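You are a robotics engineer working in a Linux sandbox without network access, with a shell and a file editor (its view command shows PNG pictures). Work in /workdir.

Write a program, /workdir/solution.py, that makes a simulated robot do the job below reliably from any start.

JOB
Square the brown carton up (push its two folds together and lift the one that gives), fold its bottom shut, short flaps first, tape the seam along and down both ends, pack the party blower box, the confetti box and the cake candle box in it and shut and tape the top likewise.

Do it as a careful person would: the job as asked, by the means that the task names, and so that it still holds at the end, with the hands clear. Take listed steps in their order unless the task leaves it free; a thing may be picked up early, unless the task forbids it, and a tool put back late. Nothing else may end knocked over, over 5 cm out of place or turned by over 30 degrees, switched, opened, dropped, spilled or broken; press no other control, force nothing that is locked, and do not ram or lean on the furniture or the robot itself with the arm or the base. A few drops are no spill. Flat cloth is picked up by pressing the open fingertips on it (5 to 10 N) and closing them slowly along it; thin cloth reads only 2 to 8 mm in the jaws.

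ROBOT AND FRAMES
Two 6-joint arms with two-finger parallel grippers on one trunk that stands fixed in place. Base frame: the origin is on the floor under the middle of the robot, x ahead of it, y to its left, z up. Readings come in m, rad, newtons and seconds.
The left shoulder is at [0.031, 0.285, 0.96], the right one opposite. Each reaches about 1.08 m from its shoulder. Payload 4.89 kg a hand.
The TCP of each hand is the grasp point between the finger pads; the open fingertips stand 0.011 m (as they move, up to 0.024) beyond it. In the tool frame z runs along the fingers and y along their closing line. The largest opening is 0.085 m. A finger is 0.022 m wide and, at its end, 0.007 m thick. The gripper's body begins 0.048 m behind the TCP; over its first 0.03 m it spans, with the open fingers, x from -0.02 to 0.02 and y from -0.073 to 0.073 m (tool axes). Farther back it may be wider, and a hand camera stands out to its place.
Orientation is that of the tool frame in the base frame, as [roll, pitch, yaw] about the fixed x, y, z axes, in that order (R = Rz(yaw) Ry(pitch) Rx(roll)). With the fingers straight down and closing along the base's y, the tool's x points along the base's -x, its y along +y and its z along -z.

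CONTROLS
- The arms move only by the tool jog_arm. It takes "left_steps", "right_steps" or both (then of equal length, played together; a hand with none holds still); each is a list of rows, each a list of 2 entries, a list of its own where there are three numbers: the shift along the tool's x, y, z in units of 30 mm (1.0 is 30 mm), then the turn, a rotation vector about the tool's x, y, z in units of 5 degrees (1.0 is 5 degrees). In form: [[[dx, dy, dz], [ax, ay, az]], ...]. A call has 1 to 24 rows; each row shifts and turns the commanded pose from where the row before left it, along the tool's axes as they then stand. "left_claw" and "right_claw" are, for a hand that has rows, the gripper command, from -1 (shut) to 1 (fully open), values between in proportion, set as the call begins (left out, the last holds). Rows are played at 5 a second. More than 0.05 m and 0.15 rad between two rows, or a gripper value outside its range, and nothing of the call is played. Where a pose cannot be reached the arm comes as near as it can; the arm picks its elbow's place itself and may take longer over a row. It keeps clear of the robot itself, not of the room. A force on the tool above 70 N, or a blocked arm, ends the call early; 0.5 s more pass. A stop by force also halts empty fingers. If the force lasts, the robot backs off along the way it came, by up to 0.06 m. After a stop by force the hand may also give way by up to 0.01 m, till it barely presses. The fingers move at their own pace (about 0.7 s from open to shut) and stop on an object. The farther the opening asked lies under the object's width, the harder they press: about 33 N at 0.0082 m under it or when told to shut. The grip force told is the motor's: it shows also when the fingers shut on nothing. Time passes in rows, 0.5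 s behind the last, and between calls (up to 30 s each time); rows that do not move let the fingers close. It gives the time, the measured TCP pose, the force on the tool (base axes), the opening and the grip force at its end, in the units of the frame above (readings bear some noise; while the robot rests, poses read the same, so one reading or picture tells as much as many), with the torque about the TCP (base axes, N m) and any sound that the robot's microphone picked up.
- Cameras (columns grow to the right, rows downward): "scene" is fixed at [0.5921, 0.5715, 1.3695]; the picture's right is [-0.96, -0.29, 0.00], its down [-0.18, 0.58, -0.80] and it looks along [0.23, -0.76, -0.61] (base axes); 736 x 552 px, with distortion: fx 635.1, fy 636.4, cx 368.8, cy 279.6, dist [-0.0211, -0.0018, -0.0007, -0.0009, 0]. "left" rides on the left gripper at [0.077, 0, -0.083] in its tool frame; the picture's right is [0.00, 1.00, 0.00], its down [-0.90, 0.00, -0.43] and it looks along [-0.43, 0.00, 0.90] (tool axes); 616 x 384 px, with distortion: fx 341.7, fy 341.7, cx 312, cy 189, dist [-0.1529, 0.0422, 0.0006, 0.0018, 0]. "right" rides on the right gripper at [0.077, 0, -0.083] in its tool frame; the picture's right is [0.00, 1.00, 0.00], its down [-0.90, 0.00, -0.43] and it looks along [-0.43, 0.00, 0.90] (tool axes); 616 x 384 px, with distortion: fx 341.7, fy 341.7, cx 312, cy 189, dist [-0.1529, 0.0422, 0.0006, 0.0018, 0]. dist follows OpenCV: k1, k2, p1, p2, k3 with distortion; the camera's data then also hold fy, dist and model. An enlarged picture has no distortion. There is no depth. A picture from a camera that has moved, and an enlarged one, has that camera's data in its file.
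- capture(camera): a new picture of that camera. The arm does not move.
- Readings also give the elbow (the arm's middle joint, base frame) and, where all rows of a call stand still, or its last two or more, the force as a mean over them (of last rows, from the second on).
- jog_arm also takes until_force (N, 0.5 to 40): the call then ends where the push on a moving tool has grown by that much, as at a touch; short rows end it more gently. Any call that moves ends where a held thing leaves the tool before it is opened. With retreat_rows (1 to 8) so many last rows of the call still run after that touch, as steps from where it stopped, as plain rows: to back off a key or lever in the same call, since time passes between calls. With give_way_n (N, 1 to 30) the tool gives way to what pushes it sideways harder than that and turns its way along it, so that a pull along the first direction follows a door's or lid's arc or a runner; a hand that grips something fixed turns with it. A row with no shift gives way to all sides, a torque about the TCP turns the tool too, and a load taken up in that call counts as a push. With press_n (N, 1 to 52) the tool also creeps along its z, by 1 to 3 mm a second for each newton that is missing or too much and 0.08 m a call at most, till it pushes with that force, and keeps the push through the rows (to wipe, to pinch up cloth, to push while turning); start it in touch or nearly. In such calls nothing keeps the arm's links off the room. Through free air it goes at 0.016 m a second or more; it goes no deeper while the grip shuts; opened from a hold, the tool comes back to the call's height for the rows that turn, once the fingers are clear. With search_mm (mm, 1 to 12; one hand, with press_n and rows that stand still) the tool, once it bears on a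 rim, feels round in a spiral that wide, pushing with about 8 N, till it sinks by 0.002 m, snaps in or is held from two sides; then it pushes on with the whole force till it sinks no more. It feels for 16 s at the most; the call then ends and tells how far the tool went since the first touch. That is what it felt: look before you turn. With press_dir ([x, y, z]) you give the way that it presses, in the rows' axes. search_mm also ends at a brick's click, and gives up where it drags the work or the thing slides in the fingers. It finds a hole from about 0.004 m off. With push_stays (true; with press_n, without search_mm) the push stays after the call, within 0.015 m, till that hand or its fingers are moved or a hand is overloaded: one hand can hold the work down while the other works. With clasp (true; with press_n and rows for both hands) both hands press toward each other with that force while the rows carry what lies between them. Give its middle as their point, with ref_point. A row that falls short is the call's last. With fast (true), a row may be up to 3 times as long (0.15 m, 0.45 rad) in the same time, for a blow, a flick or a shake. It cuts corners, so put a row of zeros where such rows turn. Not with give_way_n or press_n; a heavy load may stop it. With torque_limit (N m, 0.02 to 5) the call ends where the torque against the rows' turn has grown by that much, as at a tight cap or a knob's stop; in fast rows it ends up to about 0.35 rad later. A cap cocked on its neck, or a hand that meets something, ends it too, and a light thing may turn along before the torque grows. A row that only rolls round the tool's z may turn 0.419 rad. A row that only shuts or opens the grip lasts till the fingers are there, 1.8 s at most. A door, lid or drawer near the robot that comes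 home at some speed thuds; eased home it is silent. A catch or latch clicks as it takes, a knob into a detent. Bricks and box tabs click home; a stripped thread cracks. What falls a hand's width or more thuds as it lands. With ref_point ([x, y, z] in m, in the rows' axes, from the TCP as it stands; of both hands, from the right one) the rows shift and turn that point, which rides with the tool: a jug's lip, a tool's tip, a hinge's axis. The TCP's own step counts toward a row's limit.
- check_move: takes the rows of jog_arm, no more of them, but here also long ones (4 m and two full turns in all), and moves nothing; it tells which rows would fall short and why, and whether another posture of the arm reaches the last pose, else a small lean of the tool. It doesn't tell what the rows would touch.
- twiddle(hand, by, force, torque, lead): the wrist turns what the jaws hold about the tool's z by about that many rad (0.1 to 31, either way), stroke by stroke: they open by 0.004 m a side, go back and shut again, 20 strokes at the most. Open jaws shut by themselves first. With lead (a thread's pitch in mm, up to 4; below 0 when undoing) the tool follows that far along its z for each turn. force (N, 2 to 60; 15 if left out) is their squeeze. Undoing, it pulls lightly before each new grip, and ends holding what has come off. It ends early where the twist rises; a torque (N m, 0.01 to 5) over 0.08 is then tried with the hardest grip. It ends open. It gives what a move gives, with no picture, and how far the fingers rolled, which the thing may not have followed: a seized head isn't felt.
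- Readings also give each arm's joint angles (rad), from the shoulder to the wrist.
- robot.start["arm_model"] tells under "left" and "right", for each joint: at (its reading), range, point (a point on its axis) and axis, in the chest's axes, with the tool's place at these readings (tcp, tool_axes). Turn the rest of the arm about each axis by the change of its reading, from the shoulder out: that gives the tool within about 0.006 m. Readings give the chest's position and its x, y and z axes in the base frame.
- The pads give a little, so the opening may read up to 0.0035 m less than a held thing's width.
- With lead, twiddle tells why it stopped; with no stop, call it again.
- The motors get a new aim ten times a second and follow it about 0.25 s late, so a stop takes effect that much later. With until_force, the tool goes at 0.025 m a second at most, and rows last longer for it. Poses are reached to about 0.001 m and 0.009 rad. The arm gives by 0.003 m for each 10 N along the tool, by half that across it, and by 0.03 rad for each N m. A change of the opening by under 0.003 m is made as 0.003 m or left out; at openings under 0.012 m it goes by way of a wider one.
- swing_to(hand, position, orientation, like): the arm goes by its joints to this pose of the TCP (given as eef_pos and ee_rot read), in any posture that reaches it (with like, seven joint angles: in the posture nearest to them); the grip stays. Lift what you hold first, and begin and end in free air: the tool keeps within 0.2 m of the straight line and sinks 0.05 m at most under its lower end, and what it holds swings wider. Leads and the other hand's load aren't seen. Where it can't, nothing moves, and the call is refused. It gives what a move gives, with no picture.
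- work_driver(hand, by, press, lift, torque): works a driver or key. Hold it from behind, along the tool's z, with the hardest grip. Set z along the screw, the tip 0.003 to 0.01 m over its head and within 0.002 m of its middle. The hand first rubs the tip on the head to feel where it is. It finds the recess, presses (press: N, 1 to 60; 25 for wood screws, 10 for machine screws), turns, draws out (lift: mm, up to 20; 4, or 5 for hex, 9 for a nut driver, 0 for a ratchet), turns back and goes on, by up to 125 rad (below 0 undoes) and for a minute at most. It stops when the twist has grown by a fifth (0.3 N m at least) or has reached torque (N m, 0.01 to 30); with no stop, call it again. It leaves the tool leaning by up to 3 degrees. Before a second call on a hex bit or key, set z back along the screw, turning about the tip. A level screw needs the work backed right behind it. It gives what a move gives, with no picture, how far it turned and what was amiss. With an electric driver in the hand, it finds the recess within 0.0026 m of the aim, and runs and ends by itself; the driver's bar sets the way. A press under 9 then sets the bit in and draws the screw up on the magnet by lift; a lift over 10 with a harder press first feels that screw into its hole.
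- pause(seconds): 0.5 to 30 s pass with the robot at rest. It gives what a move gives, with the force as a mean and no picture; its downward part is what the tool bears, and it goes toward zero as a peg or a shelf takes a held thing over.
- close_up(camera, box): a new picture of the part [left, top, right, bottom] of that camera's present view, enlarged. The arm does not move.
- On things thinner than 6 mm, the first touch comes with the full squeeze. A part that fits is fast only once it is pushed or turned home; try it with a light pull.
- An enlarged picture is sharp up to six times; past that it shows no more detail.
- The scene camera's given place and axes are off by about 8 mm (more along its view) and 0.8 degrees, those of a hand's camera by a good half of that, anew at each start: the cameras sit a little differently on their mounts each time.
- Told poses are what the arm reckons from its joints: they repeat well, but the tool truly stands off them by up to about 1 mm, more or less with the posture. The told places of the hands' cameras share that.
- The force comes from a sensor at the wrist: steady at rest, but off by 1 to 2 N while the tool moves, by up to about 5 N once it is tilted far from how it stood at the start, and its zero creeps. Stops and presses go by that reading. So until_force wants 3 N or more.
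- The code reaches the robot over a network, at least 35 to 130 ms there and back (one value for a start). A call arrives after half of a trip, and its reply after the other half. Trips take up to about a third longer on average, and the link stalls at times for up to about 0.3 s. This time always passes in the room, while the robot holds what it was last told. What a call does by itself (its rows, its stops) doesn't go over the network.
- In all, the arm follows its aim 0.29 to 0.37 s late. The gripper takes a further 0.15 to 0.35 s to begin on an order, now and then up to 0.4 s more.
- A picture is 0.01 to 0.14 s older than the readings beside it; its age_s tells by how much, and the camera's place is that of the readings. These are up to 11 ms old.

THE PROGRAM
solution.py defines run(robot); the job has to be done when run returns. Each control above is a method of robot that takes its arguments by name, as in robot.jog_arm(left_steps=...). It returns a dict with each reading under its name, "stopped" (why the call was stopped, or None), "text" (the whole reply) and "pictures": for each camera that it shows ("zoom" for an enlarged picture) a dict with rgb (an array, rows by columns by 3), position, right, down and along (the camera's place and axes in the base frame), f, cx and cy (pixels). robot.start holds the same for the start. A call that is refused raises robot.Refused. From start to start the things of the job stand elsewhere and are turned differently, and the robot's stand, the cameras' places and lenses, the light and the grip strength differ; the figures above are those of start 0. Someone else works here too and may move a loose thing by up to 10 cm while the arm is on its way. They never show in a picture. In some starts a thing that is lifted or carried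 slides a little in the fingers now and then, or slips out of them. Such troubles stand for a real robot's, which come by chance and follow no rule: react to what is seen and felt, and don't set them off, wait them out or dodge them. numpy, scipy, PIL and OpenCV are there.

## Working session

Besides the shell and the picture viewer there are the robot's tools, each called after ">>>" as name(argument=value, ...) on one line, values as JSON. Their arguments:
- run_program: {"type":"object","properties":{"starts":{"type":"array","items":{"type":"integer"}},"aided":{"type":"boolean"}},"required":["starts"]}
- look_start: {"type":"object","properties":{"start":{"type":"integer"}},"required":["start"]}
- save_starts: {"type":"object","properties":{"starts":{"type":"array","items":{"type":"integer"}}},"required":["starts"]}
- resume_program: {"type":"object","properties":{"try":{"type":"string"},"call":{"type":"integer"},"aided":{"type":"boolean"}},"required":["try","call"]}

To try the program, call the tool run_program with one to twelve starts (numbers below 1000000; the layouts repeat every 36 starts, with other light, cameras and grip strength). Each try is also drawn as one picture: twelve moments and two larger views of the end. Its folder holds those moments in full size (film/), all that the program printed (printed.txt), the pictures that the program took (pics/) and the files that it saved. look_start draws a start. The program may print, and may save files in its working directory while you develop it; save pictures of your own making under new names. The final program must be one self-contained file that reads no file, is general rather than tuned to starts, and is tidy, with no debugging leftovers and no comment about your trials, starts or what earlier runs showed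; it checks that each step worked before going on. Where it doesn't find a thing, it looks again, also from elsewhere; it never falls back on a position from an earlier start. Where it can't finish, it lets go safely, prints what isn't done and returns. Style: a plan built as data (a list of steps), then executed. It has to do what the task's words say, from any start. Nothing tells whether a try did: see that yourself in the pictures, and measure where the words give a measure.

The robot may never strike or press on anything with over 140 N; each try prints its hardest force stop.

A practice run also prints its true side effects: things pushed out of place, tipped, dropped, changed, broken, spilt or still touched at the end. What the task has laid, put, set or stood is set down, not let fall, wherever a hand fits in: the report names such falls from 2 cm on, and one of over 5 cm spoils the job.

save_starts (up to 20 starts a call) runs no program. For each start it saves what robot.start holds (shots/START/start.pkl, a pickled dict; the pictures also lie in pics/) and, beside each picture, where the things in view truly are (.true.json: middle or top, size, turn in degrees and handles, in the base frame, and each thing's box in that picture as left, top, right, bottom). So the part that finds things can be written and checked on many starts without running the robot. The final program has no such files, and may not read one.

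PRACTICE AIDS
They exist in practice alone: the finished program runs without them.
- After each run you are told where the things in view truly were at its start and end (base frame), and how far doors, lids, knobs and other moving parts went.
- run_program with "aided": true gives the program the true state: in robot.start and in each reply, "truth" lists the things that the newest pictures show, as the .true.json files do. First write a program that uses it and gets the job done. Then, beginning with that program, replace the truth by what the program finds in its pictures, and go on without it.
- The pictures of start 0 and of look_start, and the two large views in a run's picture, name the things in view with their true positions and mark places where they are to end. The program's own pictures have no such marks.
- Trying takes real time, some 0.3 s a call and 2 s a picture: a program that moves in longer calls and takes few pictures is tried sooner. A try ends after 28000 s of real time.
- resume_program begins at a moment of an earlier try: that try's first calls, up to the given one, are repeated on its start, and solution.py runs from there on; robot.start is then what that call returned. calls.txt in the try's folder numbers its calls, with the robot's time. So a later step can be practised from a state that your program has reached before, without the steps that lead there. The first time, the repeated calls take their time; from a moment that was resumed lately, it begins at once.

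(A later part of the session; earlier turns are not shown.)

View /workdir/v/m.png

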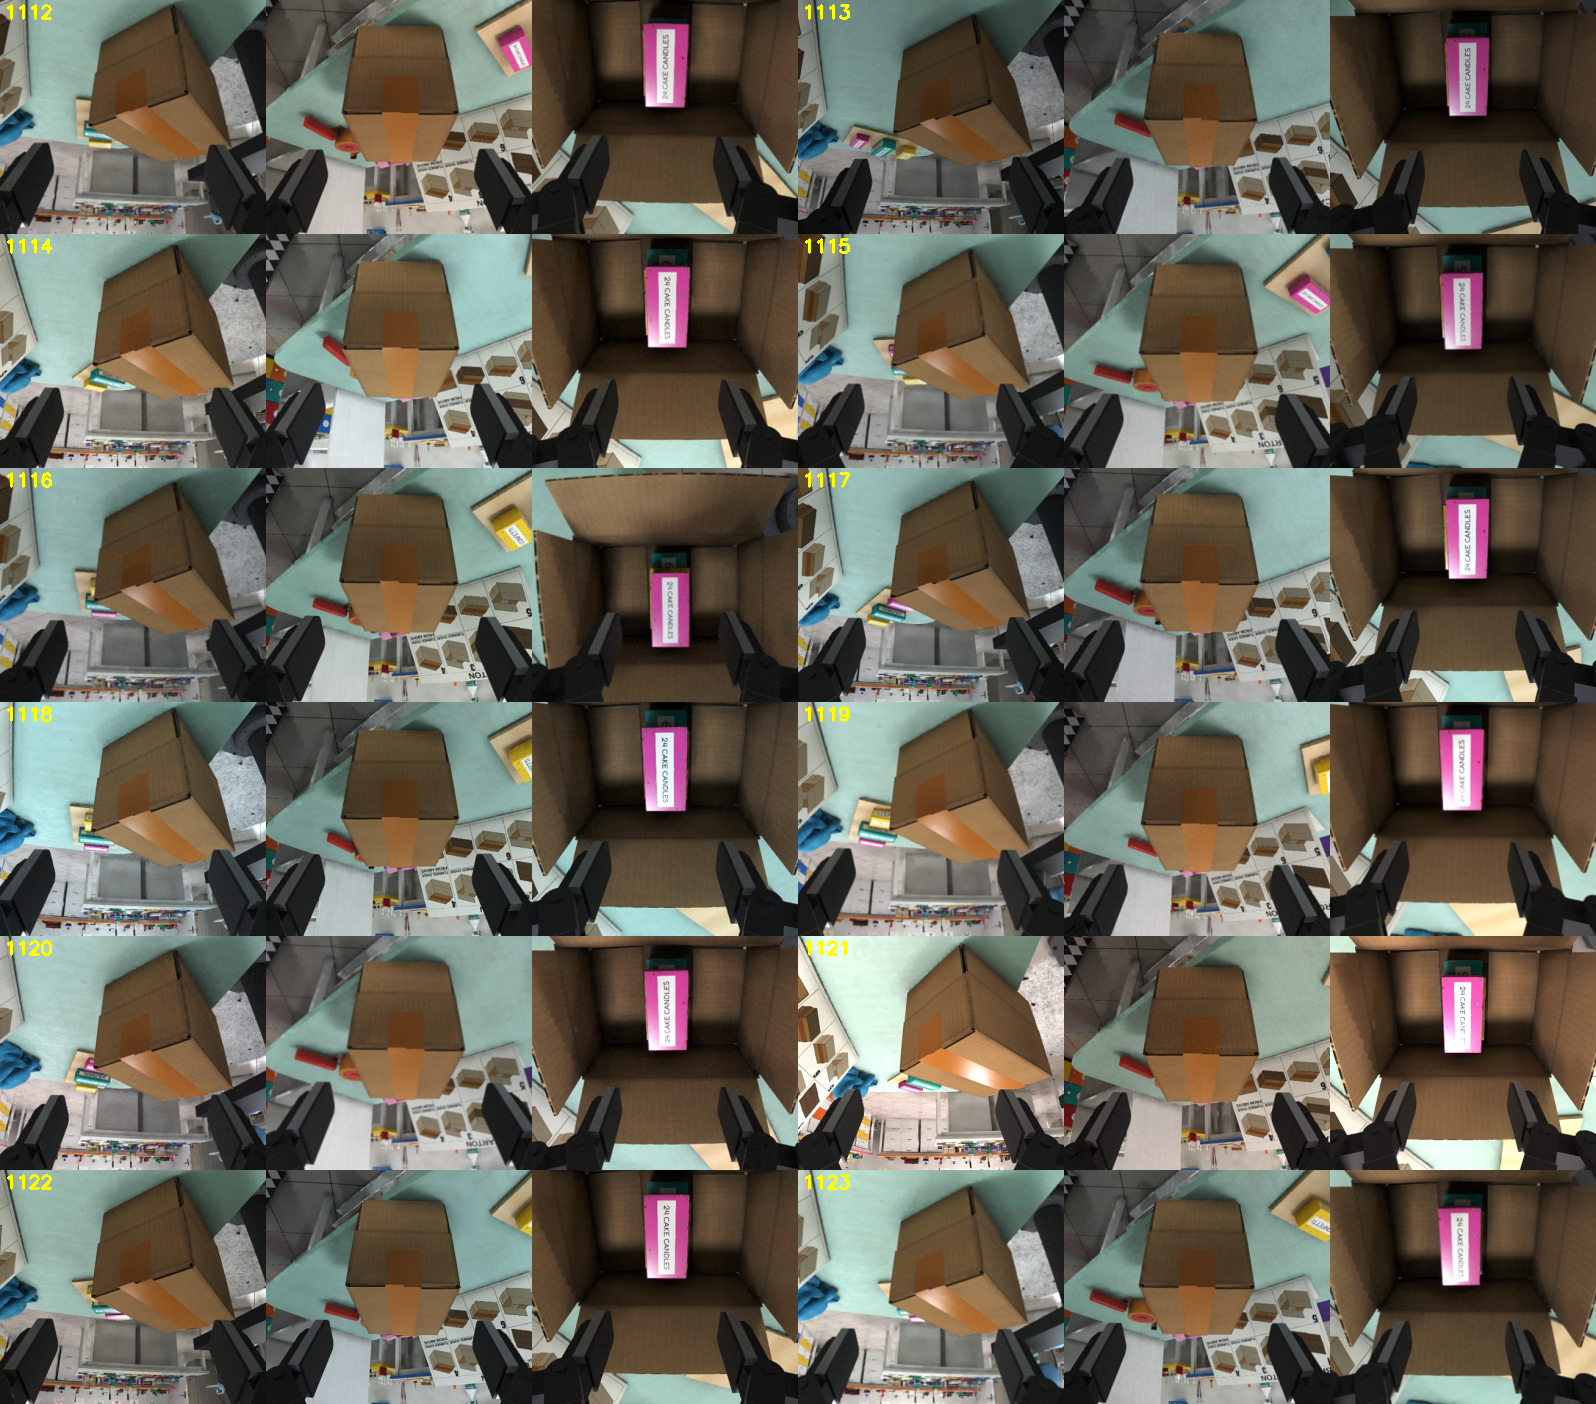

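```bash
cd /workdir && cmp solution.py dev/solution_071.py && echo same && wc -l solution.py && python3 -m py_compile solution.py && echo compiles && grep -nE "open\(|pickle|truth|np\.load|imread|imwrite|\.save\(" solution.py | head; ls; ls -t tries 2>/dev/null | head -5
```

```text
same
1972 solution.py
compiles
__pycache__
dev
pics
runs
shots
solution.py
src
start0
v
```

>>> run_program(starts=[1124,1125,1126,1127,1128,1129,1130,1131,1132,1133,1134,1135])

```text
start 1124: the program ran to its end; ended at 1028 s after 427 calls; force stops 0; side effects: none; picture: runs/072_start1124/film.png
truly, at the start (base frame, m): brown carton middle [0.895, -0.217, 0.742], turned -118.0 degrees; party blower box middle [0.85, 0.1, 0.768], turned -31.0 degrees; brown carton inside top [0.856, -0.196, 0.818], turned -118.0 degrees; confetti box middle [0.897, 0.183, 0.767], turned -27.0 degrees; cake candle box middle [0.804, 0.017, 0.763], turned -31.0 degrees; order board middle [0.85, 0.1, 0.745], turned -29.0 degrees; brown carton right bottom flap middle [0.734, -0.341, 0.744], turned to -0.0 degrees (shut 90.0, open 0.0); brown carton back bottom flap middle [0.747, -0.308, 0.751], turned to 0.0 degrees (shut 90.0, open 0.0); brown carton right wall middle [0.809, -0.381, 0.744], turned to 2.0 degrees (shut 90.0, open 0.0); brown carton back wall middle [0.826, -0.35, 0.751], turned to 178.0 degrees (shut 90.0, open 0.0); brown carton right top flap middle [0.884, -0.42, 0.744], turned to -0.0 degrees (shut 90.0, open 0.0); brown carton front bottom flap middle [0.817, -0.176, 0.742], turned to 0.0 degrees (shut 90.0, open 0.0)
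truly, at the end (base frame, m): brown carton middle [0.825, -0.158, 0.792], turned -38.0 degrees
truly, parts that move: brown carton right bottom flap turns from 90 (shut) to 0 (open) degrees: -0 at the start, -0 to 172 on the way, 89.8 at the end; brown carton back bottom flap turns from 90 (shut) to 0 (open) degrees: 0 at the start, -9.5 to 90.5 on the way, 90 at the end; brown carton right wall turns from 90 (shut) to 0 (open) degrees: 2 at the start, 2 to 135 on the way, 88.4 at the end; brown carton back wall turns from 90 (shut) to 0 (open) degrees: 178 at the start, 45 to 178 on the way, 91.6 at the end; brown carton right top flap turns from 90 (shut) to 0 (open) degrees: -0 at the start, -0 to 166.7 on the way, 90 at the end; brown carton front bottom flap turns from 90 (shut) to 0 (open) degrees: 0 at the start, -0.2 to 90.4 on the way, 90 at the end; brown carton left bottom flap turns from 90 (shut) to 0 (open) degrees: 0 at the start, 0 to 160.7 on the way, 89.7 at the end; brown carton left wall turns from 90 (shut) to 0 (open) degrees: 2 at the start, 2 to 135 on the way, 88.4 at the end
The carton is packed and taped.

start 1125: the program ran to its end; ended at 977 s after 387 calls; force stops 0; side effects: none; picture: runs/072_start1125/film.png
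truly, at the start (base frame, m): brown carton middle [0.78, -0.185, 0.742], turned -90.0 degrees; party blower box middle [0.714, 0.096, 0.768], turned -5.0 degrees; brown carton inside top [0.735, -0.185, 0.818], turned -90.0 degrees; confetti box middle [0.719, 0.191, 0.767], turned -1.0 degrees; cake candle box middle [0.709, 0.001, 0.763], turned -5.0 degrees; brown carton back bottom flap middle [0.691, -0.335, 0.751], turned to 0.0 degrees (shut 90.0, open 0.0); brown carton back wall middle [0.78, -0.335, 0.751], turned to 178.0 degrees (shut 90.0, open 0.0); brown carton front bottom flap middle [0.691, -0.185, 0.742], turned to 0.0 degrees (shut 90.0, open 0.0); brown carton back top flap middle [0.869, -0.335, 0.751], turned to 0.0 degrees (shut 90.0, open 0.0); brown carton left bottom flap middle [0.695, -0.15, 0.748], turned to 0.0 degrees (shut 90.0, open 0.0); brown carton left wall middle [0.78, -0.15, 0.748], turned to 2.0 degrees (shut 90.0, open 0.0); order board middle [0.714, 0.096, 0.745], turned -3.0 degrees; brown carton front top flap middle [0.869, -0.185, 0.742], turned to 0.0 degrees (shut 90.0, open 0.0); brown carton left top flap middle [0.865, -0.15, 0.748], turned to 0.0 degrees (shut 90.0, open 0.0); red tape gun middle [0.79, -0.58, 0.769], turned 0.0 degrees; carton leaflet middle [1.08, -0.26, 0.873], turned -90.0 degrees
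truly, at the end (base frame, m): brown carton middle [0.749, -0.2, 0.792], turned -39.0 degrees; brown carton back top flap middle [0.68, -0.292, 0.843], turned to 90.3 degrees (shut 90.0, open 0.0); brown carton back wall middle [0.656, -0.322, 0.792], turned to 91.4 degrees (shut 90.0, open 0.0); brown carton left top flap middle [0.645, -0.214, 0.839], turned to 90.0 degrees (shut 90.0, open 0.0); brown carton right top flap middle [0.76, -0.307, 0.839], turned to 90.0 degrees (shut 90.0, open 0.0)
truly, parts that move: brown carton back bottom flap turns from 90 (shut) to 0 (open) degrees: 0 at the start, -9.5 to 90.5 on the way, 90 at the end; brown carton back wall turns from 90 (shut) to 0 (open) degrees: 178 at the start, 45 to 178 on the way, 91.4 at the end; brown carton front bottom flap turns from 90 (shut) to 0 (open) degrees: 0 at the start, -1.5 to 90.4 on the way, 90 at the end; brown carton back top flap turns from 90 (shut) to 0 (open) degrees: 0 at the start, -65 to 90.3 on the way, 90.3 at the end; brown carton left bottom flap turns from 90 (shut) to 0 (open) degrees: 0 at the start, 0 to 158.2 on the way, 89.7 at the end; brown carton left wall turns from 90 (shut) to 0 (open) degrees: 2 at the start, 2 to 135 on the way, 88.6 at the end; brown carton front top flap turns from 90 (shut) to 0 (open) degrees: 0 at the start, -63.9 to 90.3 on the way, 90.3 at the end; brown carton left top flap turns from 90 (shut) to 0 (open) degrees: 0 at the start, -0.9 to 164.5 on the way, 90 at the end
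The carton is packed and taped.

start 1126: the program ran to its end; ended at 961 s after 393 calls; force stops 0; side effects: none; picture: runs/072_start1126/film.png
truly, at the start (base frame, m): brown carton middle [0.776, -0.15, 0.742], turned -88.0 degrees; party blower box middle [0.797, 0.16, 0.768], turned 42.0 degrees; brown carton inside top [0.731, -0.152, 0.818], turned -88.0 degrees; confetti box middle [0.732, 0.229, 0.767], turned 46.0 degrees; cake candle box middle [0.862, 0.091, 0.763], turned 42.0 degrees; order board middle [0.797, 0.16, 0.745], turned 43.0 degrees; brown carton back bottom flap middle [0.692, -0.303, 0.751], turned to 0.0 degrees (shut 90.0, open 0.0); brown carton right bottom flap middle [0.697, -0.338, 0.744], turned to -0.0 degrees (shut 90.0, open 0.0); brown carton front bottom flap middle [0.687, -0.154, 0.742], turned to 0.0 degrees (shut 90.0, open 0.0); brown carton left bottom flap middle [0.69, -0.118, 0.748], turned to 0.0 degrees (shut 90.0, open 0.0); brown carton back wall middle [0.781, -0.3, 0.751], turned to 178.0 degrees (shut 90.0, open 0.0); brown carton right wall middle [0.782, -0.336, 0.744], turned to 2.0 degrees (shut 90.0, open 0.0); brown carton left wall middle [0.775, -0.115, 0.748], turned to 2.0 degrees (shut 90.0, open 0.0)
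truly, at the end (base frame, m): brown carton middle [0.753, -0.134, 0.792], turned -39.0 degrees; brown carton back top flap middle [0.685, -0.228, 0.843], turned to 90.3 degrees (shut 90.0, open 0.0); brown carton back wall middle [0.661, -0.257, 0.792], turned to 92.5 degrees (shut 90.0, open 0.0)
truly, parts that move: brown carton back bottom flap turns from 90 (shut) to 0 (open) degrees: 0 at the start, -9.7 to 90.4 on the way, 90 at the end; brown carton right bottom flap turns from 90 (shut) to 0 (open) degrees: -0 at the start, -0 to 172 on the way, 89.8 at the end; brown carton front bottom flap turns from 90 (shut) to 0 (open) degrees: 0 at the start, -1.5 to 90.3 on the way, 90 at the end; brown carton left bottom flap turns from 90 (shut) to 0 (open) degrees: 0 at the start, 0 to 160 on the way, 89.7 at the end; brown carton back wall turns from 90 (shut) to 0 (open) degrees: 178 at the start, 45 to 178 on the way, 92.5 at the end; brown carton right wall turns from 90 (shut) to 0 (open) degrees: 2 at the start, 2 to 135 on the way, 87.5 at the end; brown carton left wall turns from 90 (shut) to 0 (open) degrees: 2 at the start, 2 to 135 on the way, 87.5 at the end; brown carton left top flap turns from 90 (shut) to 0 (open) degrees: 0 at the start, -1 to 165 on the way, 90 at the end
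The carton is packed and taped.

start 1127: the program ran to its end; ended at 966 s after 395 calls; force stops 0; side effects: none; picture: runs/072_start1127/film.png
truly, at the start (base frame, m): brown carton middle [0.744, -0.195, 0.742], turned -102.0 degrees; party blower box middle [0.78, 0.061, 0.768], turned 74.0 degrees; brown carton inside top [0.701, -0.186, 0.818], turned -102.0 degrees; confetti box middle [0.688, 0.085, 0.767], turned 78.0 degrees; cake candle box middle [0.872, 0.038, 0.763], turned 74.0 degrees; brown carton back bottom flap middle [0.627, -0.323, 0.751], turned to 0.0 degrees (shut 90.0, open 0.0); brown carton right bottom flap middle [0.623, -0.358, 0.744], turned to -0.0 degrees (shut 90.0, open 0.0); brown carton front bottom flap middle [0.657, -0.176, 0.742], turned to 0.0 degrees (shut 90.0, open 0.0); brown carton back wall middle [0.714, -0.341, 0.751], turned to 178.0 degrees (shut 90.0, open 0.0); brown carton left bottom flap middle [0.669, -0.143, 0.748], turned to 0.0 degrees (shut 90.0, open 0.0); order board middle [0.78, 0.061, 0.745], turned 76.0 degrees; brown carton right wall middle [0.706, -0.376, 0.744], turned to 2.0 degrees (shut 90.0, open 0.0); brown carton left wall middle [0.752, -0.16, 0.748], turned to 2.0 degrees (shut 90.0, open 0.0); brown carton back top flap middle [0.801, -0.36, 0.751], turned to 0.0 degrees (shut 90.0, open 0.0); brown carton right top flap middle [0.79, -0.393, 0.744], turned to -0.0 degrees (shut 90.0, open 0.0); brown carton front top flap middle [0.831, -0.213, 0.742], turned to 0.0 degrees (shut 90.0, open 0.0)
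truly, at the end (base frame, m): brown carton middle [0.753, -0.137, 0.792], turned -39.0 degrees; brown carton back top flap middle [0.686, -0.231, 0.843], turned to 90.3 degrees (shut 90.0, open 0.0); brown carton back wall middle [0.662, -0.261, 0.792], turned to 92.6 degrees (shut 90.0, open 0.0)
truly, parts that move: brown carton back bottom flap turns from 90 (shut) to 0 (open) degrees: 0 at the start, -9.2 to 90.3 on the way, 90 at the end; brown carton right bottom flap turns from 90 (shut) to 0 (open) degrees: -0 at the start, -0 to 171.8 on the way, 89.7 at the end; brown carton front bottom flap turns from 90 (shut) to 0 (open) degrees: 0 at the start, -1.3 to 90.3 on the way, 90 at the end; brown carton back wall turns from 90 (shut) to 0 (open) degrees: 178 at the start, 45.1 to 178 on the way, 92.6 at the end; brown carton left bottom flap turns from 90 (shut) to 0 (open) degrees: 0 at the start, 0 to 159.7 on the way, 89.7 at the end; brown carton right wall turns from 90 (shut) to 0 (open) degrees: 2 at the start, 2 to 134.9 on the way, 87.4 at the end; brown carton left wall turns from 90 (shut) to 0 (open) degrees: 2 at the start, 2 to 134.9 on the way, 87.4 at the end; brown carton back top flap turns from 90 (shut) to 0 (open) degrees: 0 at the start, -65.4 to 90.4 on the way, 90.3 at the end
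The carton is packed and taped.

start 1128: the program ran to its end; ended at 996 s after 414 calls; force stops 0; side effects: none; picture: runs/072_start1128/film.png
truly, at the start (base frame, m): brown carton middle [0.826, -0.127, 0.742], turned -89.0 degrees; party blower box middle [0.788, 0.166, 0.768], turned 136.0 degrees; brown carton inside top [0.781, -0.128, 0.818], turned -89.0 degrees; confetti box middle [0.724, 0.096, 0.767], turned 140.0 degrees; cake candle box middle [0.852, 0.236, 0.763], turned 136.0 degrees; order board middle [0.788, 0.166, 0.745], turned 138.0 degrees; brown carton back bottom flap middle [0.74, -0.279, 0.751], turned to 0.0 degrees (shut 90.0, open 0.0); brown carton right bottom flap middle [0.745, -0.314, 0.744], turned to -0.0 degrees (shut 90.0, open 0.0); brown carton front bottom flap middle [0.737, -0.129, 0.742], turned to 0.0 degrees (shut 90.0, open 0.0); brown carton left bottom flap middle [0.74, -0.094, 0.748], turned to 0.0 degrees (shut 90.0, open 0.0); brown carton back wall middle [0.829, -0.277, 0.751], turned to 178.0 degrees (shut 90.0, open 0.0); brown carton right wall middle [0.83, -0.312, 0.744], turned to 2.0 degrees (shut 90.0, open 0.0); brown carton left wall middle [0.825, -0.092, 0.748], turned to 2.0 degrees (shut 90.0, open 0.0)
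truly, at the end (base frame, m): brown carton middle [0.746, -0.139, 0.792], turned -38.0 degrees; brown carton back top flap middle [0.676, -0.231, 0.843], turned to 90.3 degrees (shut 90.0, open 0.0); brown carton back wall middle [0.652, -0.261, 0.792], turned to 90.9 degrees (shut 90.0, open 0.0)
truly, parts that move: brown carton back bottom flap turns from 90 (shut) to 0 (open) degrees: 0 at the start, -9.4 to 90.5 on the way, 90 at the end; brown carton right bottom flap turns from 90 (shut) to 0 (open) degrees: -0 at the start, -0 to 171.8 on the way, 89.7 at the end; brown carton front bottom flap turns from 90 (shut) to 0 (open) degrees: 0 at the start, 0 to 90.5 on the way, 90 at the end; brown carton left bottom flap turns from 90 (shut) to 0 (open) degrees: 0 at the start, 0 to 159.3 on the way, 89.7 at the end; brown carton back wall turns from 90 (shut) to 0 (open) degrees: 178 at the start, 45 to 178 on the way, 90.9 at the end; brown carton right wall turns from 90 (shut) to 0 (open) degrees: 2 at the start, 2 to 135 on the way, 89.1 at the end; brown carton left wall turns from 90 (shut) to 0 (open) degrees: 2 at the start, 2 to 135 on the way, 89.1 at the end; brown carton left top flap turns from 90 (shut) to 0 (open) degrees: 0 at the start, -1 to 162.1 on the way, 90 at the end
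The carton is packed and taped.

start 1129: the program ran to its end; ended at 993 s after 420 calls; force stops 0; side effects: none; picture: runs/072_start1129/film.png
truly, at the start (base frame, m): brown carton middle [0.825, -0.058, 0.742], turned -93.0 degrees; party blower box middle [0.752, 0.279, 0.768], turned 153.0 degrees; brown carton inside top [0.78, -0.056, 0.818], turned -93.0 degrees; confetti box middle [0.712, 0.193, 0.767], turned 157.0 degrees; cake candle box middle [0.793, 0.365, 0.763], turned 153.0 degrees; order board middle [0.752, 0.279, 0.745], turned 155.0 degrees; brown carton back bottom flap middle [0.728, -0.203, 0.751], turned to 0.0 degrees (shut 90.0, open 0.0); brown carton right bottom flap middle [0.73, -0.238, 0.744], turned to -0.0 degrees (shut 90.0, open 0.0); brown carton front bottom flap middle [0.736, -0.053, 0.742], turned to 0.0 degrees (shut 90.0, open 0.0); brown carton left bottom flap middle [0.742, -0.019, 0.748], turned to 0.0 degrees (shut 90.0, open 0.0); brown carton back wall middle [0.817, -0.208, 0.751], turned to 178.0 degrees (shut 90.0, open 0.0); brown carton right wall middle [0.815, -0.243, 0.744], turned to 2.0 degrees (shut 90.0, open 0.0); brown carton left wall middle [0.826, -0.023, 0.748], turned to 2.0 degrees (shut 90.0, open 0.0)
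truly, at the end (base frame, m): brown carton middle [0.75, -0.139, 0.792], turned -38.0 degrees; brown carton back top flap middle [0.682, -0.233, 0.843], turned to 90.3 degrees (shut 90.0, open 0.0); brown carton back wall middle [0.659, -0.263, 0.792], turned to 91.5 degrees (shut 90.0, open 0.0)
truly, parts that move: brown carton back bottom flap turns from 90 (shut) to 0 (open) degrees: 0 at the start, -9.5 to 90.5 on the way, 90 at the end; brown carton right bottom flap turns from 90 (shut) to 0 (open) degrees: -0 at the start, -0 to 172 on the way, 89.7 at the end; brown carton front bottom flap turns from 90 (shut) to 0 (open) degrees: 0 at the start, -1.5 to 90.4 on the way, 90 at the end; brown carton left bottom flap turns from 90 (shut) to 0 (open) degrees: 0 at the start, 0 to 160.7 on the way, 89.7 at the end; brown carton back wall turns from 90 (shut) to 0 (open) degrees: 178 at the start, 45 to 178 on the way, 91.5 at the end; brown carton right wall turns from 90 (shut) to 0 (open) degrees: 2 at the start, 2 to 135 on the way, 88.5 at the end; brown carton left wall turns from 90 (shut) to 0 (open) degrees: 2 at the start, 2 to 135 on the way, 88.5 at the end; brown carton left top flap turns from 90 (shut) to 0 (open) degrees: 0 at the start, -0.9 to 162.6 on the way, 90 at the end
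The carton is packed and taped.

start 1130: the program ran to its end; ended at 925 s after 384 calls; force stops 0; side effects: none; picture: runs/072_start1130/film.png
truly, at the start (base frame, m): brown carton middle [0.745, -0.192, 0.742], turned -98.0 degrees; party blower box middle [0.752, 0.118, 0.768], turned 180.0 degrees; brown carton inside top [0.7, -0.186, 0.818], turned -98.0 degrees; confetti box middle [0.754, 0.023, 0.767], turned -176.0 degrees; cake candle box middle [0.749, 0.213, 0.763], turned 180.0 degrees; brown carton back bottom flap middle [0.636, -0.328, 0.751], turned to 0.0 degrees (shut 90.0, open 0.0); order board middle [0.752, 0.118, 0.745], turned -179.0 degrees; brown carton back wall middle [0.724, -0.34, 0.751], turned to 178.0 degrees (shut 90.0, open 0.0); brown carton front bottom flap middle [0.657, -0.179, 0.742], turned to 0.0 degrees (shut 90.0, open 0.0); brown carton left bottom flap middle [0.665, -0.145, 0.748], turned to 0.0 degrees (shut 90.0, open 0.0); brown carton left wall middle [0.749, -0.157, 0.748], turned to 2.0 degrees (shut 90.0, open 0.0); brown carton back top flap middle [0.812, -0.352, 0.751], turned to 0.0 degrees (shut 90.0, open 0.0); brown carton front top flap middle [0.833, -0.204, 0.742], turned to 0.0 degrees (shut 90.0, open 0.0); brown carton left top flap middle [0.833, -0.168, 0.748], turned to 0.0 degrees (shut 90.0, open 0.0)
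truly, at the end (base frame, m): brown carton middle [0.75, -0.137, 0.792], turned -39.0 degrees; brown carton back top flap middle [0.681, -0.23, 0.843], turned to 90.2 degrees (shut 90.0, open 0.0); brown carton back wall middle [0.657, -0.26, 0.792], turned to 91.8 degrees (shut 90.0, open 0.0)
truly, parts that move: brown carton back bottom flap turns from 90 (shut) to 0 (open) degrees: 0 at the start, -9.3 to 90.4 on the way, 90 at the end; brown carton back wall turns from 90 (shut) to 0 (open) degrees: 178 at the start, 45.1 to 178 on the way, 91.8 at the end; brown carton front bottom flap turns from 90 (shut) to 0 (open) degrees: 0 at the start, -0.9 to 90.4 on the way, 90 at the end; brown carton left bottom flap turns from 90 (shut) to 0 (open) degrees: 0 at the start, 0 to 159.5 on the way, 89.7 at the end; brown carton left wall turns from 90 (shut) to 0 (open) degrees: 2 at the start, 2 to 134.9 on the way, 88.2 at the end; brown carton back top flap turns from 90 (shut) to 0 (open) degrees: 0 at the start, -65.3 to 90.3 on the way, 90.2 at the end; brown carton front top flap turns from 90 (shut) to 0 (open) degrees: 0 at the start, -63.8 to 90.4 on the way, 90.3 at the end; brown carton left top flap turns from 90 (shut) to 0 (open) degrees: 0 at the start, -0.9 to 161.7 on the way, 90 at the end
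The carton is packed and taped.

start 1131: the program ran to its end; ended at 1495 s after 645 calls; force stops 0; side effects: none; picture: runs/072_start1131/film.png
truly, at the start (base frame, m): brown carton middle [0.87, -0.141, 0.742], turned -115.0 degrees; party blower box middle [0.895, 0.188, 0.768], turned -97.0 degrees; brown carton inside top [0.829, -0.121, 0.818], turned -115.0 degrees; confetti box middle [0.99, 0.179, 0.767], turned -93.0 degrees; cake candle box middle [0.801, 0.197, 0.763], turned -97.0 degrees; brown carton right bottom flap middle [0.714, -0.272, 0.744], turned to -0.0 degrees (shut 90.0, open 0.0); brown carton back bottom flap middle [0.725, -0.238, 0.751], turned to 0.0 degrees (shut 90.0, open 0.0); order board middle [0.895, 0.188, 0.745], turned -95.0 degrees; brown carton right wall middle [0.791, -0.308, 0.744], turned to 2.0 degrees (shut 90.0, open 0.0); brown carton back wall middle [0.806, -0.276, 0.751], turned to 178.0 degrees (shut 90.0, open 0.0); brown carton front bottom flap middle [0.789, -0.103, 0.742], turned to 0.0 degrees (shut 90.0, open 0.0)
truly, at the end (base frame, m): brown carton middle [0.823, -0.14, 0.792], turned -38.0 degrees
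truly, parts that move: brown carton right bottom flap turns from 90 (shut) to 0 (open) degrees: -0 at the start, -0 to 172 on the way, 89.7 at the end; brown carton back bottom flap turns from 90 (shut) to 0 (open) degrees: 0 at the start, -9.4 to 90.4 on the way, 90 at the end; brown carton right wall turns from 90 (shut) to 0 (open) degrees: 2 at the start, 2 to 135 on the way, 88.2 at the end; brown carton back wall turns from 90 (shut) to 0 (open) degrees: 178 at the start, 45 to 178 on the way, 91.8 at the end; brown carton front bottom flap turns from 90 (shut) to 0 (open) degrees: 0 at the start, -1.5 to 90.4 on the way, 90 at the end; brown carton left bottom flap turns from 90 (shut) to 0 (open) degrees: 0 at the start, 0 to 160.2 on the way, 89.7 at the end; brown carton left wall turns from 90 (shut) to 0 (open) degrees: 2 at the start, 2 to 135 on the way, 88.2 at the end; brown carton left top flap turns from 90 (shut) to 0 (open) degrees: 0 at the start, -0.9 to 162.4 on the way, 90 at the end
Setback while trying to check the bottom's tape: the flaps do not stay shut.
Setback while trying to pack the party blower box: a hand has met something on its way in.
The carton is packed and taped.

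start 1132: the program ran to its end; ended at 989 s after 404 calls; force stops 0; side effects: none; picture: runs/072_start1132/film.png
truly, at the start (base frame, m): brown carton middle [0.819, -0.137, 0.742], turned -98.0 degrees; party blower box middle [0.732, 0.154, 0.768], turned -15.0 degrees; brown carton inside top [0.775, -0.13, 0.818], turned -98.0 degrees; confetti box middle [0.755, 0.246, 0.767], turned -11.0 degrees; cake candle box middle [0.71, 0.061, 0.763], turned -15.0 degrees; brown carton back bottom flap middle [0.71, -0.272, 0.751], turned to 0.0 degrees (shut 90.0, open 0.0); brown carton right bottom flap middle [0.708, -0.307, 0.744], turned to -0.0 degrees (shut 90.0, open 0.0); order board middle [0.732, 0.154, 0.745], turned -14.0 degrees; brown carton front bottom flap middle [0.731, -0.124, 0.742], turned to 0.0 degrees (shut 90.0, open 0.0); brown carton back wall middle [0.798, -0.285, 0.751], turned to 178.0 degrees (shut 90.0, open 0.0); brown carton left bottom flap middle [0.74, -0.09, 0.748], turned to 0.0 degrees (shut 90.0, open 0.0); brown carton right wall middle [0.792, -0.32, 0.744], turned to 2.0 degrees (shut 90.0, open 0.0); brown carton left wall middle [0.824, -0.102, 0.748], turned to 2.0 degrees (shut 90.0, open 0.0); brown carton back top flap middle [0.885, -0.298, 0.751], turned to 0.0 degrees (shut 90.0, open 0.0); brown carton right top flap middle [0.877, -0.332, 0.744], turned to -0.0 degrees (shut 90.0, open 0.0)
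truly, at the end (base frame, m): brown carton middle [0.749, -0.14, 0.792], turned -38.0 degrees; brown carton back top flap middle [0.68, -0.232, 0.843], turned to 90.2 degrees (shut 90.0, open 0.0); brown carton back wall middle [0.656, -0.263, 0.792], turned to 91.2 degrees (shut 90.0, open 0.0)
truly, parts that move: brown carton back bottom flap turns from 90 (shut) to 0 (open) degrees: 0 at the start, -9.3 to 90.5 on the way, 90 at the end; brown carton right bottom flap turns from 90 (shut) to 0 (open) degrees: -0 at the start, -0 to 172 on the way, 89.7 at the end; brown carton front bottom flap turns from 90 (shut) to 0 (open) degrees: 0 at the start, -1.1 to 90.4 on the way, 90 at the end; brown carton back wall turns from 90 (shut) to 0 (open) degrees: 178 at the start, 45 to 178 on the way, 91.2 at the end; brown carton left bottom flap turns from 90 (shut) to 0 (open) degrees: 0 at the start, 0 to 160 on the way, 89.7 at the end; brown carton right wall turns from 90 (shut) to 0 (open) degrees: 2 at the start, 2 to 135 on the way, 88.8 at the end; brown carton left wall turns from 90 (shut) to 0 (open) degrees: 2 at the start, 2 to 135 on the way, 88.8 at the end; brown carton back top flap turns from 90 (shut) to 0 (open) degrees: 0 at the start, -65.2 to 90.3 on the way, 90.2 at the end
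The carton is packed and taped.

start 1133: the program ran to its end; ended at 1093 s after 434 calls; force stops 0; side effects: none; picture: runs/072_start1133/film.png
truly, at the start (base frame, m): brown carton middle [0.816, -0.034, 0.742], turned -105.0 degrees; party blower box middle [0.802, 0.274, 0.768], turned -158.0 degrees; brown carton inside top [0.773, -0.022, 0.818], turned -105.0 degrees; confetti box middle [0.839, 0.187, 0.767], turned -154.0 degrees; cake candle box middle [0.764, 0.362, 0.763], turned -158.0 degrees; brown carton back bottom flap middle [0.691, -0.156, 0.751], turned to 0.0 degrees (shut 90.0, open 0.0); brown carton back wall middle [0.777, -0.178, 0.751], turned to 178.0 degrees (shut 90.0, open 0.0); brown carton back top flap middle [0.863, -0.201, 0.751], turned to 0.0 degrees (shut 90.0, open 0.0); brown carton front bottom flap middle [0.73, -0.011, 0.742], turned to 0.0 degrees (shut 90.0, open 0.0); order board middle [0.802, 0.274, 0.745], turned -157.0 degrees; red tape gun middle [0.842, -0.453, 0.769], turned -13.0 degrees; brown carton left bottom flap middle [0.743, 0.022, 0.748], turned to 0.0 degrees (shut 90.0, open 0.0); brown carton left wall middle [0.825, 0.0, 0.748], turned to 2.0 degrees (shut 90.0, open 0.0); brown carton front top flap middle [0.902, -0.056, 0.742], turned to 0.0 degrees (shut 90.0, open 0.0); brown carton left top flap middle [0.907, -0.021, 0.748], turned to 0.0 degrees (shut 90.0, open 0.0); carton leaflet middle [1.083, -0.109, 0.873], turned -92.0 degrees
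truly, at the end (base frame, m): brown carton middle [0.747, -0.142, 0.792], turned -40.0 degrees; party blower box middle [0.802, 0.274, 0.768], turned -158.0 degrees; brown carton inside top [0.698, -0.201, 0.748], turned -40.0 degrees; confetti box middle [0.839, 0.187, 0.767], turned -154.0 degrees; cake candle box middle [0.764, 0.362, 0.763], turned -158.0 degrees; brown carton back top flap middle [0.639, -0.278, 0.875], turned to -31.8 degrees (shut 90.0, open 0.0); brown carton back wall middle [0.652, -0.262, 0.792], turned to 91.5 degrees (shut 90.0, open 0.0); brown carton right top flap middle [0.785, -0.273, 0.877], turned to 0.8 degrees (shut 90.0, open 0.0)
truly, parts that move: brown carton back bottom flap turns from 90 (shut) to 0 (open) degrees: 0 at the start, -9.4 to 90.4 on the way, 90.2 at the end; brown carton back wall turns from 90 (shut) to 0 (open) degrees: 178 at the start, 45 to 178 on the way, 91.5 at the end; brown carton back top flap turns from 90 (shut) to 0 (open) degrees: 0 at the start, -65.3 to 2.5 on the way, -31.8 at the end; brown carton front bottom flap turns from 90 (shut) to 0 (open) degrees: 0 at the start, -0.6 to 90.4 on the way, 90.2 at the end; brown carton left bottom flap turns from 90 (shut) to 0 (open) degrees: 0 at the start, 0 to 160 on the way, 89.9 at the end; brown carton left wall turns from 90 (shut) to 0 (open) degrees: 2 at the start, 2 to 135 on the way, 88.5 at the end; brown carton front top flap turns from 90 (shut) to 0 (open) degrees: 0 at the start, -66.6 to 2.3 on the way, -32.8 at the end; brown carton left top flap turns from 90 (shut) to 0 (open) degrees: 0 at the start, -1 to 0 on the way, -0.9 at the end
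Setback while trying to pack the party blower box: the party blower box is not where it should be.
Setback while trying to pack the party blower box: the party blower box is not where it should be.
Setback while trying to pack the party blower box: the party blower box is not where it should be.
Setback while trying to pack the party blower box: the party blower box is not where it should be.
Setback while trying to pack the party blower box: the party blower box is not where it should be.
Setback while trying to pack the party blower box: the party blower box is not where it should be.
Setback while trying to pack the party blower box: the party blower box is not where it should be.
Setback while trying to pack the party blower box: the party blower box is not where it should be.
Setback while trying to pack the party blower box: the party blower box is not where it should be.
Not done: pack the party blower box; pack the confetti box; pack the cake candle box; fold the top's short flaps; fold the top's long flaps; tape the top; put the tape gun back after the top; check the top's tape; take the hands away.

start 1134: the program ran to its end; ended at 1128 s after 461 calls; force stops 0; side effects: none; picture: runs/072_start1134/film.png
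truly, at the start (base frame, m): brown carton middle [0.793, -0.165, 0.742], turned -83.0 degrees; party blower box middle [0.786, 0.144, 0.768], turned 16.0 degrees; brown carton inside top [0.748, -0.171, 0.818], turned -83.0 degrees; confetti box middle [0.758, 0.234, 0.767], turned 20.0 degrees; cake candle box middle [0.814, 0.053, 0.763], turned 16.0 degrees; brown carton back bottom flap middle [0.724, -0.325, 0.751], turned to 0.0 degrees (shut 90.0, open 0.0); brown carton back wall middle [0.812, -0.314, 0.751], turned to 178.0 degrees (shut 90.0, open 0.0); brown carton front bottom flap middle [0.705, -0.176, 0.742], turned to 0.0 degrees (shut 90.0, open 0.0); order board middle [0.786, 0.144, 0.745], turned 17.0 degrees; brown carton back top flap middle [0.9, -0.302, 0.751], turned to 0.0 degrees (shut 90.0, open 0.0); red tape gun middle [0.874, -0.524, 0.769], turned 4.0 degrees; brown carton left bottom flap middle [0.704, -0.141, 0.748], turned to 0.0 degrees (shut 90.0, open 0.0); brown carton left wall middle [0.788, -0.13, 0.748], turned to 2.0 degrees (shut 90.0, open 0.0); brown carton front top flap middle [0.881, -0.154, 0.742], turned to 0.0 degrees (shut 90.0, open 0.0); brown carton left top flap middle [0.872, -0.119, 0.748], turned to 0.0 degrees (shut 90.0, open 0.0)
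truly, at the end (base frame, m): brown carton middle [0.778, -0.136, 0.792], turned -38.0 degrees; brown carton back top flap middle [0.708, -0.228, 0.843], turned to 90.3 degrees (shut 90.0, open 0.0)
truly, parts that move: brown carton back bottom flap turns from 90 (shut) to 0 (open) degrees: 0 at the start, -9.5 to 90.5 on the way, 90 at the end; brown carton back wall turns from 90 (shut) to 0 (open) degrees: 178 at the start, 45 to 178 on the way, 91 at the end; brown carton front bottom flap turns from 90 (shut) to 0 (open) degrees: 0 at the start, -1.5 to 90.5 on the way, 90 at the end; brown carton back top flap turns from 90 (shut) to 0 (open) degrees: 0 at the start, -65.5 to 90.4 on the way, 90.3 at the end; brown carton left bottom flap turns from 90 (shut) to 0 (open) degrees: 0 at the start, 0 to 158.7 on the way, 89.7 at the end; brown carton left wall turns from 90 (shut) to 0 (open) degrees: 2 at the start, 2 to 135 on the way, 89 at the end; brown carton front top flap turns from 90 (shut) to 0 (open) degrees: 0 at the start, -65.7 to 90.4 on the way, 90.3 at the end; brown carton left top flap turns from 90 (shut) to 0 (open) degrees: 0 at the start, -0.9 to 161.3 on the way, 90 at the end
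Setback while trying to square the carton up: a hand has met something on its way in.
Setback while trying to pack the cake candle box: the cake candle box was not between the fingers, which read 0.041 m.
The carton is packed and taped.

start 1135: the program ran to its end; ended at 1081 s after 460 calls; force stops 0; side effects: none; picture: runs/072_start1135/film.png
truly, at the start (base frame, m): brown carton middle [0.772, -0.062, 0.742], turned -109.0 degrees; party blower box middle [0.809, 0.227, 0.768], turned -81.0 degrees; brown carton inside top [0.73, -0.048, 0.818], turned -109.0 degrees; confetti box middle [0.902, 0.244, 0.767], turned -77.0 degrees; cake candle box middle [0.715, 0.21, 0.763], turned -81.0 degrees; brown carton right bottom flap middle [0.632, -0.21, 0.744], turned to -0.0 degrees (shut 90.0, open 0.0); brown carton back bottom flap middle [0.64, -0.175, 0.751], turned to 0.0 degrees (shut 90.0, open 0.0); brown carton back wall middle [0.724, -0.204, 0.751], turned to 178.0 degrees (shut 90.0, open 0.0); order board middle [0.809, 0.227, 0.745], turned -80.0 degrees; brown carton back top flap middle [0.808, -0.232, 0.751], turned to 0.0 degrees (shut 90.0, open 0.0); brown carton left bottom flap middle [0.703, -0.001, 0.748], turned to 0.0 degrees (shut 90.0, open 0.0); brown carton front bottom flap middle [0.688, -0.033, 0.742], turned to 0.0 degrees (shut 90.0, open 0.0); brown carton left wall middle [0.783, -0.029, 0.748], turned to 2.0 degrees (shut 90.0, open 0.0); brown carton front top flap middle [0.856, -0.09, 0.742], turned to 0.0 degrees (shut 90.0, open 0.0); brown carton left top flap middle [0.864, -0.056, 0.748], turned to 0.0 degrees (shut 90.0, open 0.0)
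truly, at the end (base frame, m): brown carton middle [0.745, -0.138, 0.792], turned -37.0 degrees; brown carton back top flap middle [0.68, -0.233, 0.843], turned to 90.2 degrees (shut 90.0, open 0.0); brown carton back wall middle [0.657, -0.264, 0.792], turned to 92.5 degrees (shut 90.0, open 0.0)
truly, parts that move: brown carton right bottom flap turns from 90 (shut) to 0 (open) degrees: -0 at the start, -0 to 171.6 on the way, 89.8 at the end; brown carton back bottom flap turns from 90 (shut) to 0 (open) degrees: 0 at the start, -9.5 to 90.3 on the way, 90.1 at the end; brown carton back wall turns from 90 (shut) to 0 (open) degrees: 178 at the start, 45 to 178 on the way, 92.5 at the end; brown carton back top flap turns from 90 (shut) to 0 (open) degrees: 0 at the start, -65.6 to 90.3 on the way, 90.2 at the end; brown carton left bottom flap turns from 90 (shut) to 0 (open) degrees: 0 at the start, 0 to 159.2 on the way, 89.7 at the end; brown carton front bottom flap turns from 90 (shut) to 0 (open) degrees: 0 at the start, -0.4 to 90.4 on the way, 90 at the end; brown carton left wall turns from 90 (shut) to 0 (open) degrees: 2 at the start, 2 to 135 on the way, 87.5 at the end; brown carton front top flap turns from 90 (shut) to 0 (open) degrees: 0 at the start, -64.7 to 90.4 on the way, 90.3 at the end
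Setback while trying to pack the party blower box: a hand has met something on its way in.
The carton is packed and taped.
```

```bash
cd /workdir && ls src dev | head -120 && wc -l src/* && ls runs/072_start1133 && ls runs/072_start1133/pics | tail -60 && cat runs/072_start1133/printed.txt
```

```text
dev:
aid.py
brief.sh
build.py
clasp.py
data.py
dr.py
dry.py
dry2.py
e1.py
ed.py
edges.json
edges.py
ends.py
gunlooks.py
gunpath.py
gunsim.py
last.sh
lay2.py
lay3.py
layouts.py
lib0.py
lib1.py
log.sh
mids.py
mont.py
old_long.py
old_stand.py
packsim.py
plan_view.py
reboxes.py
regun.py
regun2.py
regun3.py
regun4.py
reheld.py
restudy.py
resume.py
resume_look.py
revis.py
show.sh
smoke.py
solution_071.py
src_052
src_060
src_064
src_066
src_067
src_069
src_070
src_071
tumblesim.py
vis.py
x1.py
x_cal.py
x_drop.py
x_ends.py
x_gundrop.py
x_t.py
x_verbose.py
zm.sh

src:
a_geo.py
b_motion.py
c_world.py
d_vision.py
e_job.py
f_steps.py
g_main.py
  209 src/a_geo.py
  196 src/b_motion.py
  169 src/c_world.py
  415 src/d_vision.py
  165 src/e_job.py
  758 src/f_steps.py
   61 src/g_main.py
 1973 total
calls.txt
film
film.png
pics
printed.txt
solution.py
391_left.json
391_left.png
394_right.json
394_right.png
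396_right.json
396_right.png
398_right.json
398_right.png
401_right.json
401_right.png
406_left.json
406_left.png
412_left.json
412_left.png
414_left.json
414_left.png
417_left.json
417_left.png
420_right.json
420_right.png
422_right.json
422_right.png
424_right.json
424_right.png
428_right.json
428_right.png
432_left.json
432_left.png
438_left.json
438_left.png
440_left.json
440_left.png
443_left.json
443_left.png
447_right.json
447_right.png
449_right.json
449_right.png
451_right.json
451_right.png
454_right.json
454_right.png
458_left.json
458_left.png
464_left.json
464_left.png
467_left.json
467_left.png
470_left.json
470_left.png
473_right.json
473_right.png
475_right.json
475_right.png
477_right.json
477_right.png
480_right.json
480_right.png
484_left.json
484_left.png
Setback while trying to pack the party blower box: the party blower box is not where it should be.
Setback while trying to pack the party blower box: the party blower box is not where it should be.
Setback while trying to pack the party blower box: the party blower box is not where it should be.
Setback while trying to pack the party blower box: the party blower box is not where it should be.
Setback while trying to pack the party blower box: the party blower box is not where it should be.
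Setback while trying to pack the party blower box: the party blower box is not where it should be.
Setback while trying to pack the party blower box: the party blower box is not where it should be.
Setback while trying to pack the party blower box: the party blower box is not where it should be.
Setback while trying to pack the party blower box: the party blower box is not where it should be.
Not done: pack the party blower box; pack the confetti box; pack the cake candle box; fold the top's short flaps; fold the top's long flaps; tape the top; put the tape gun back after the top; check the top's tape; take the hands away.
```

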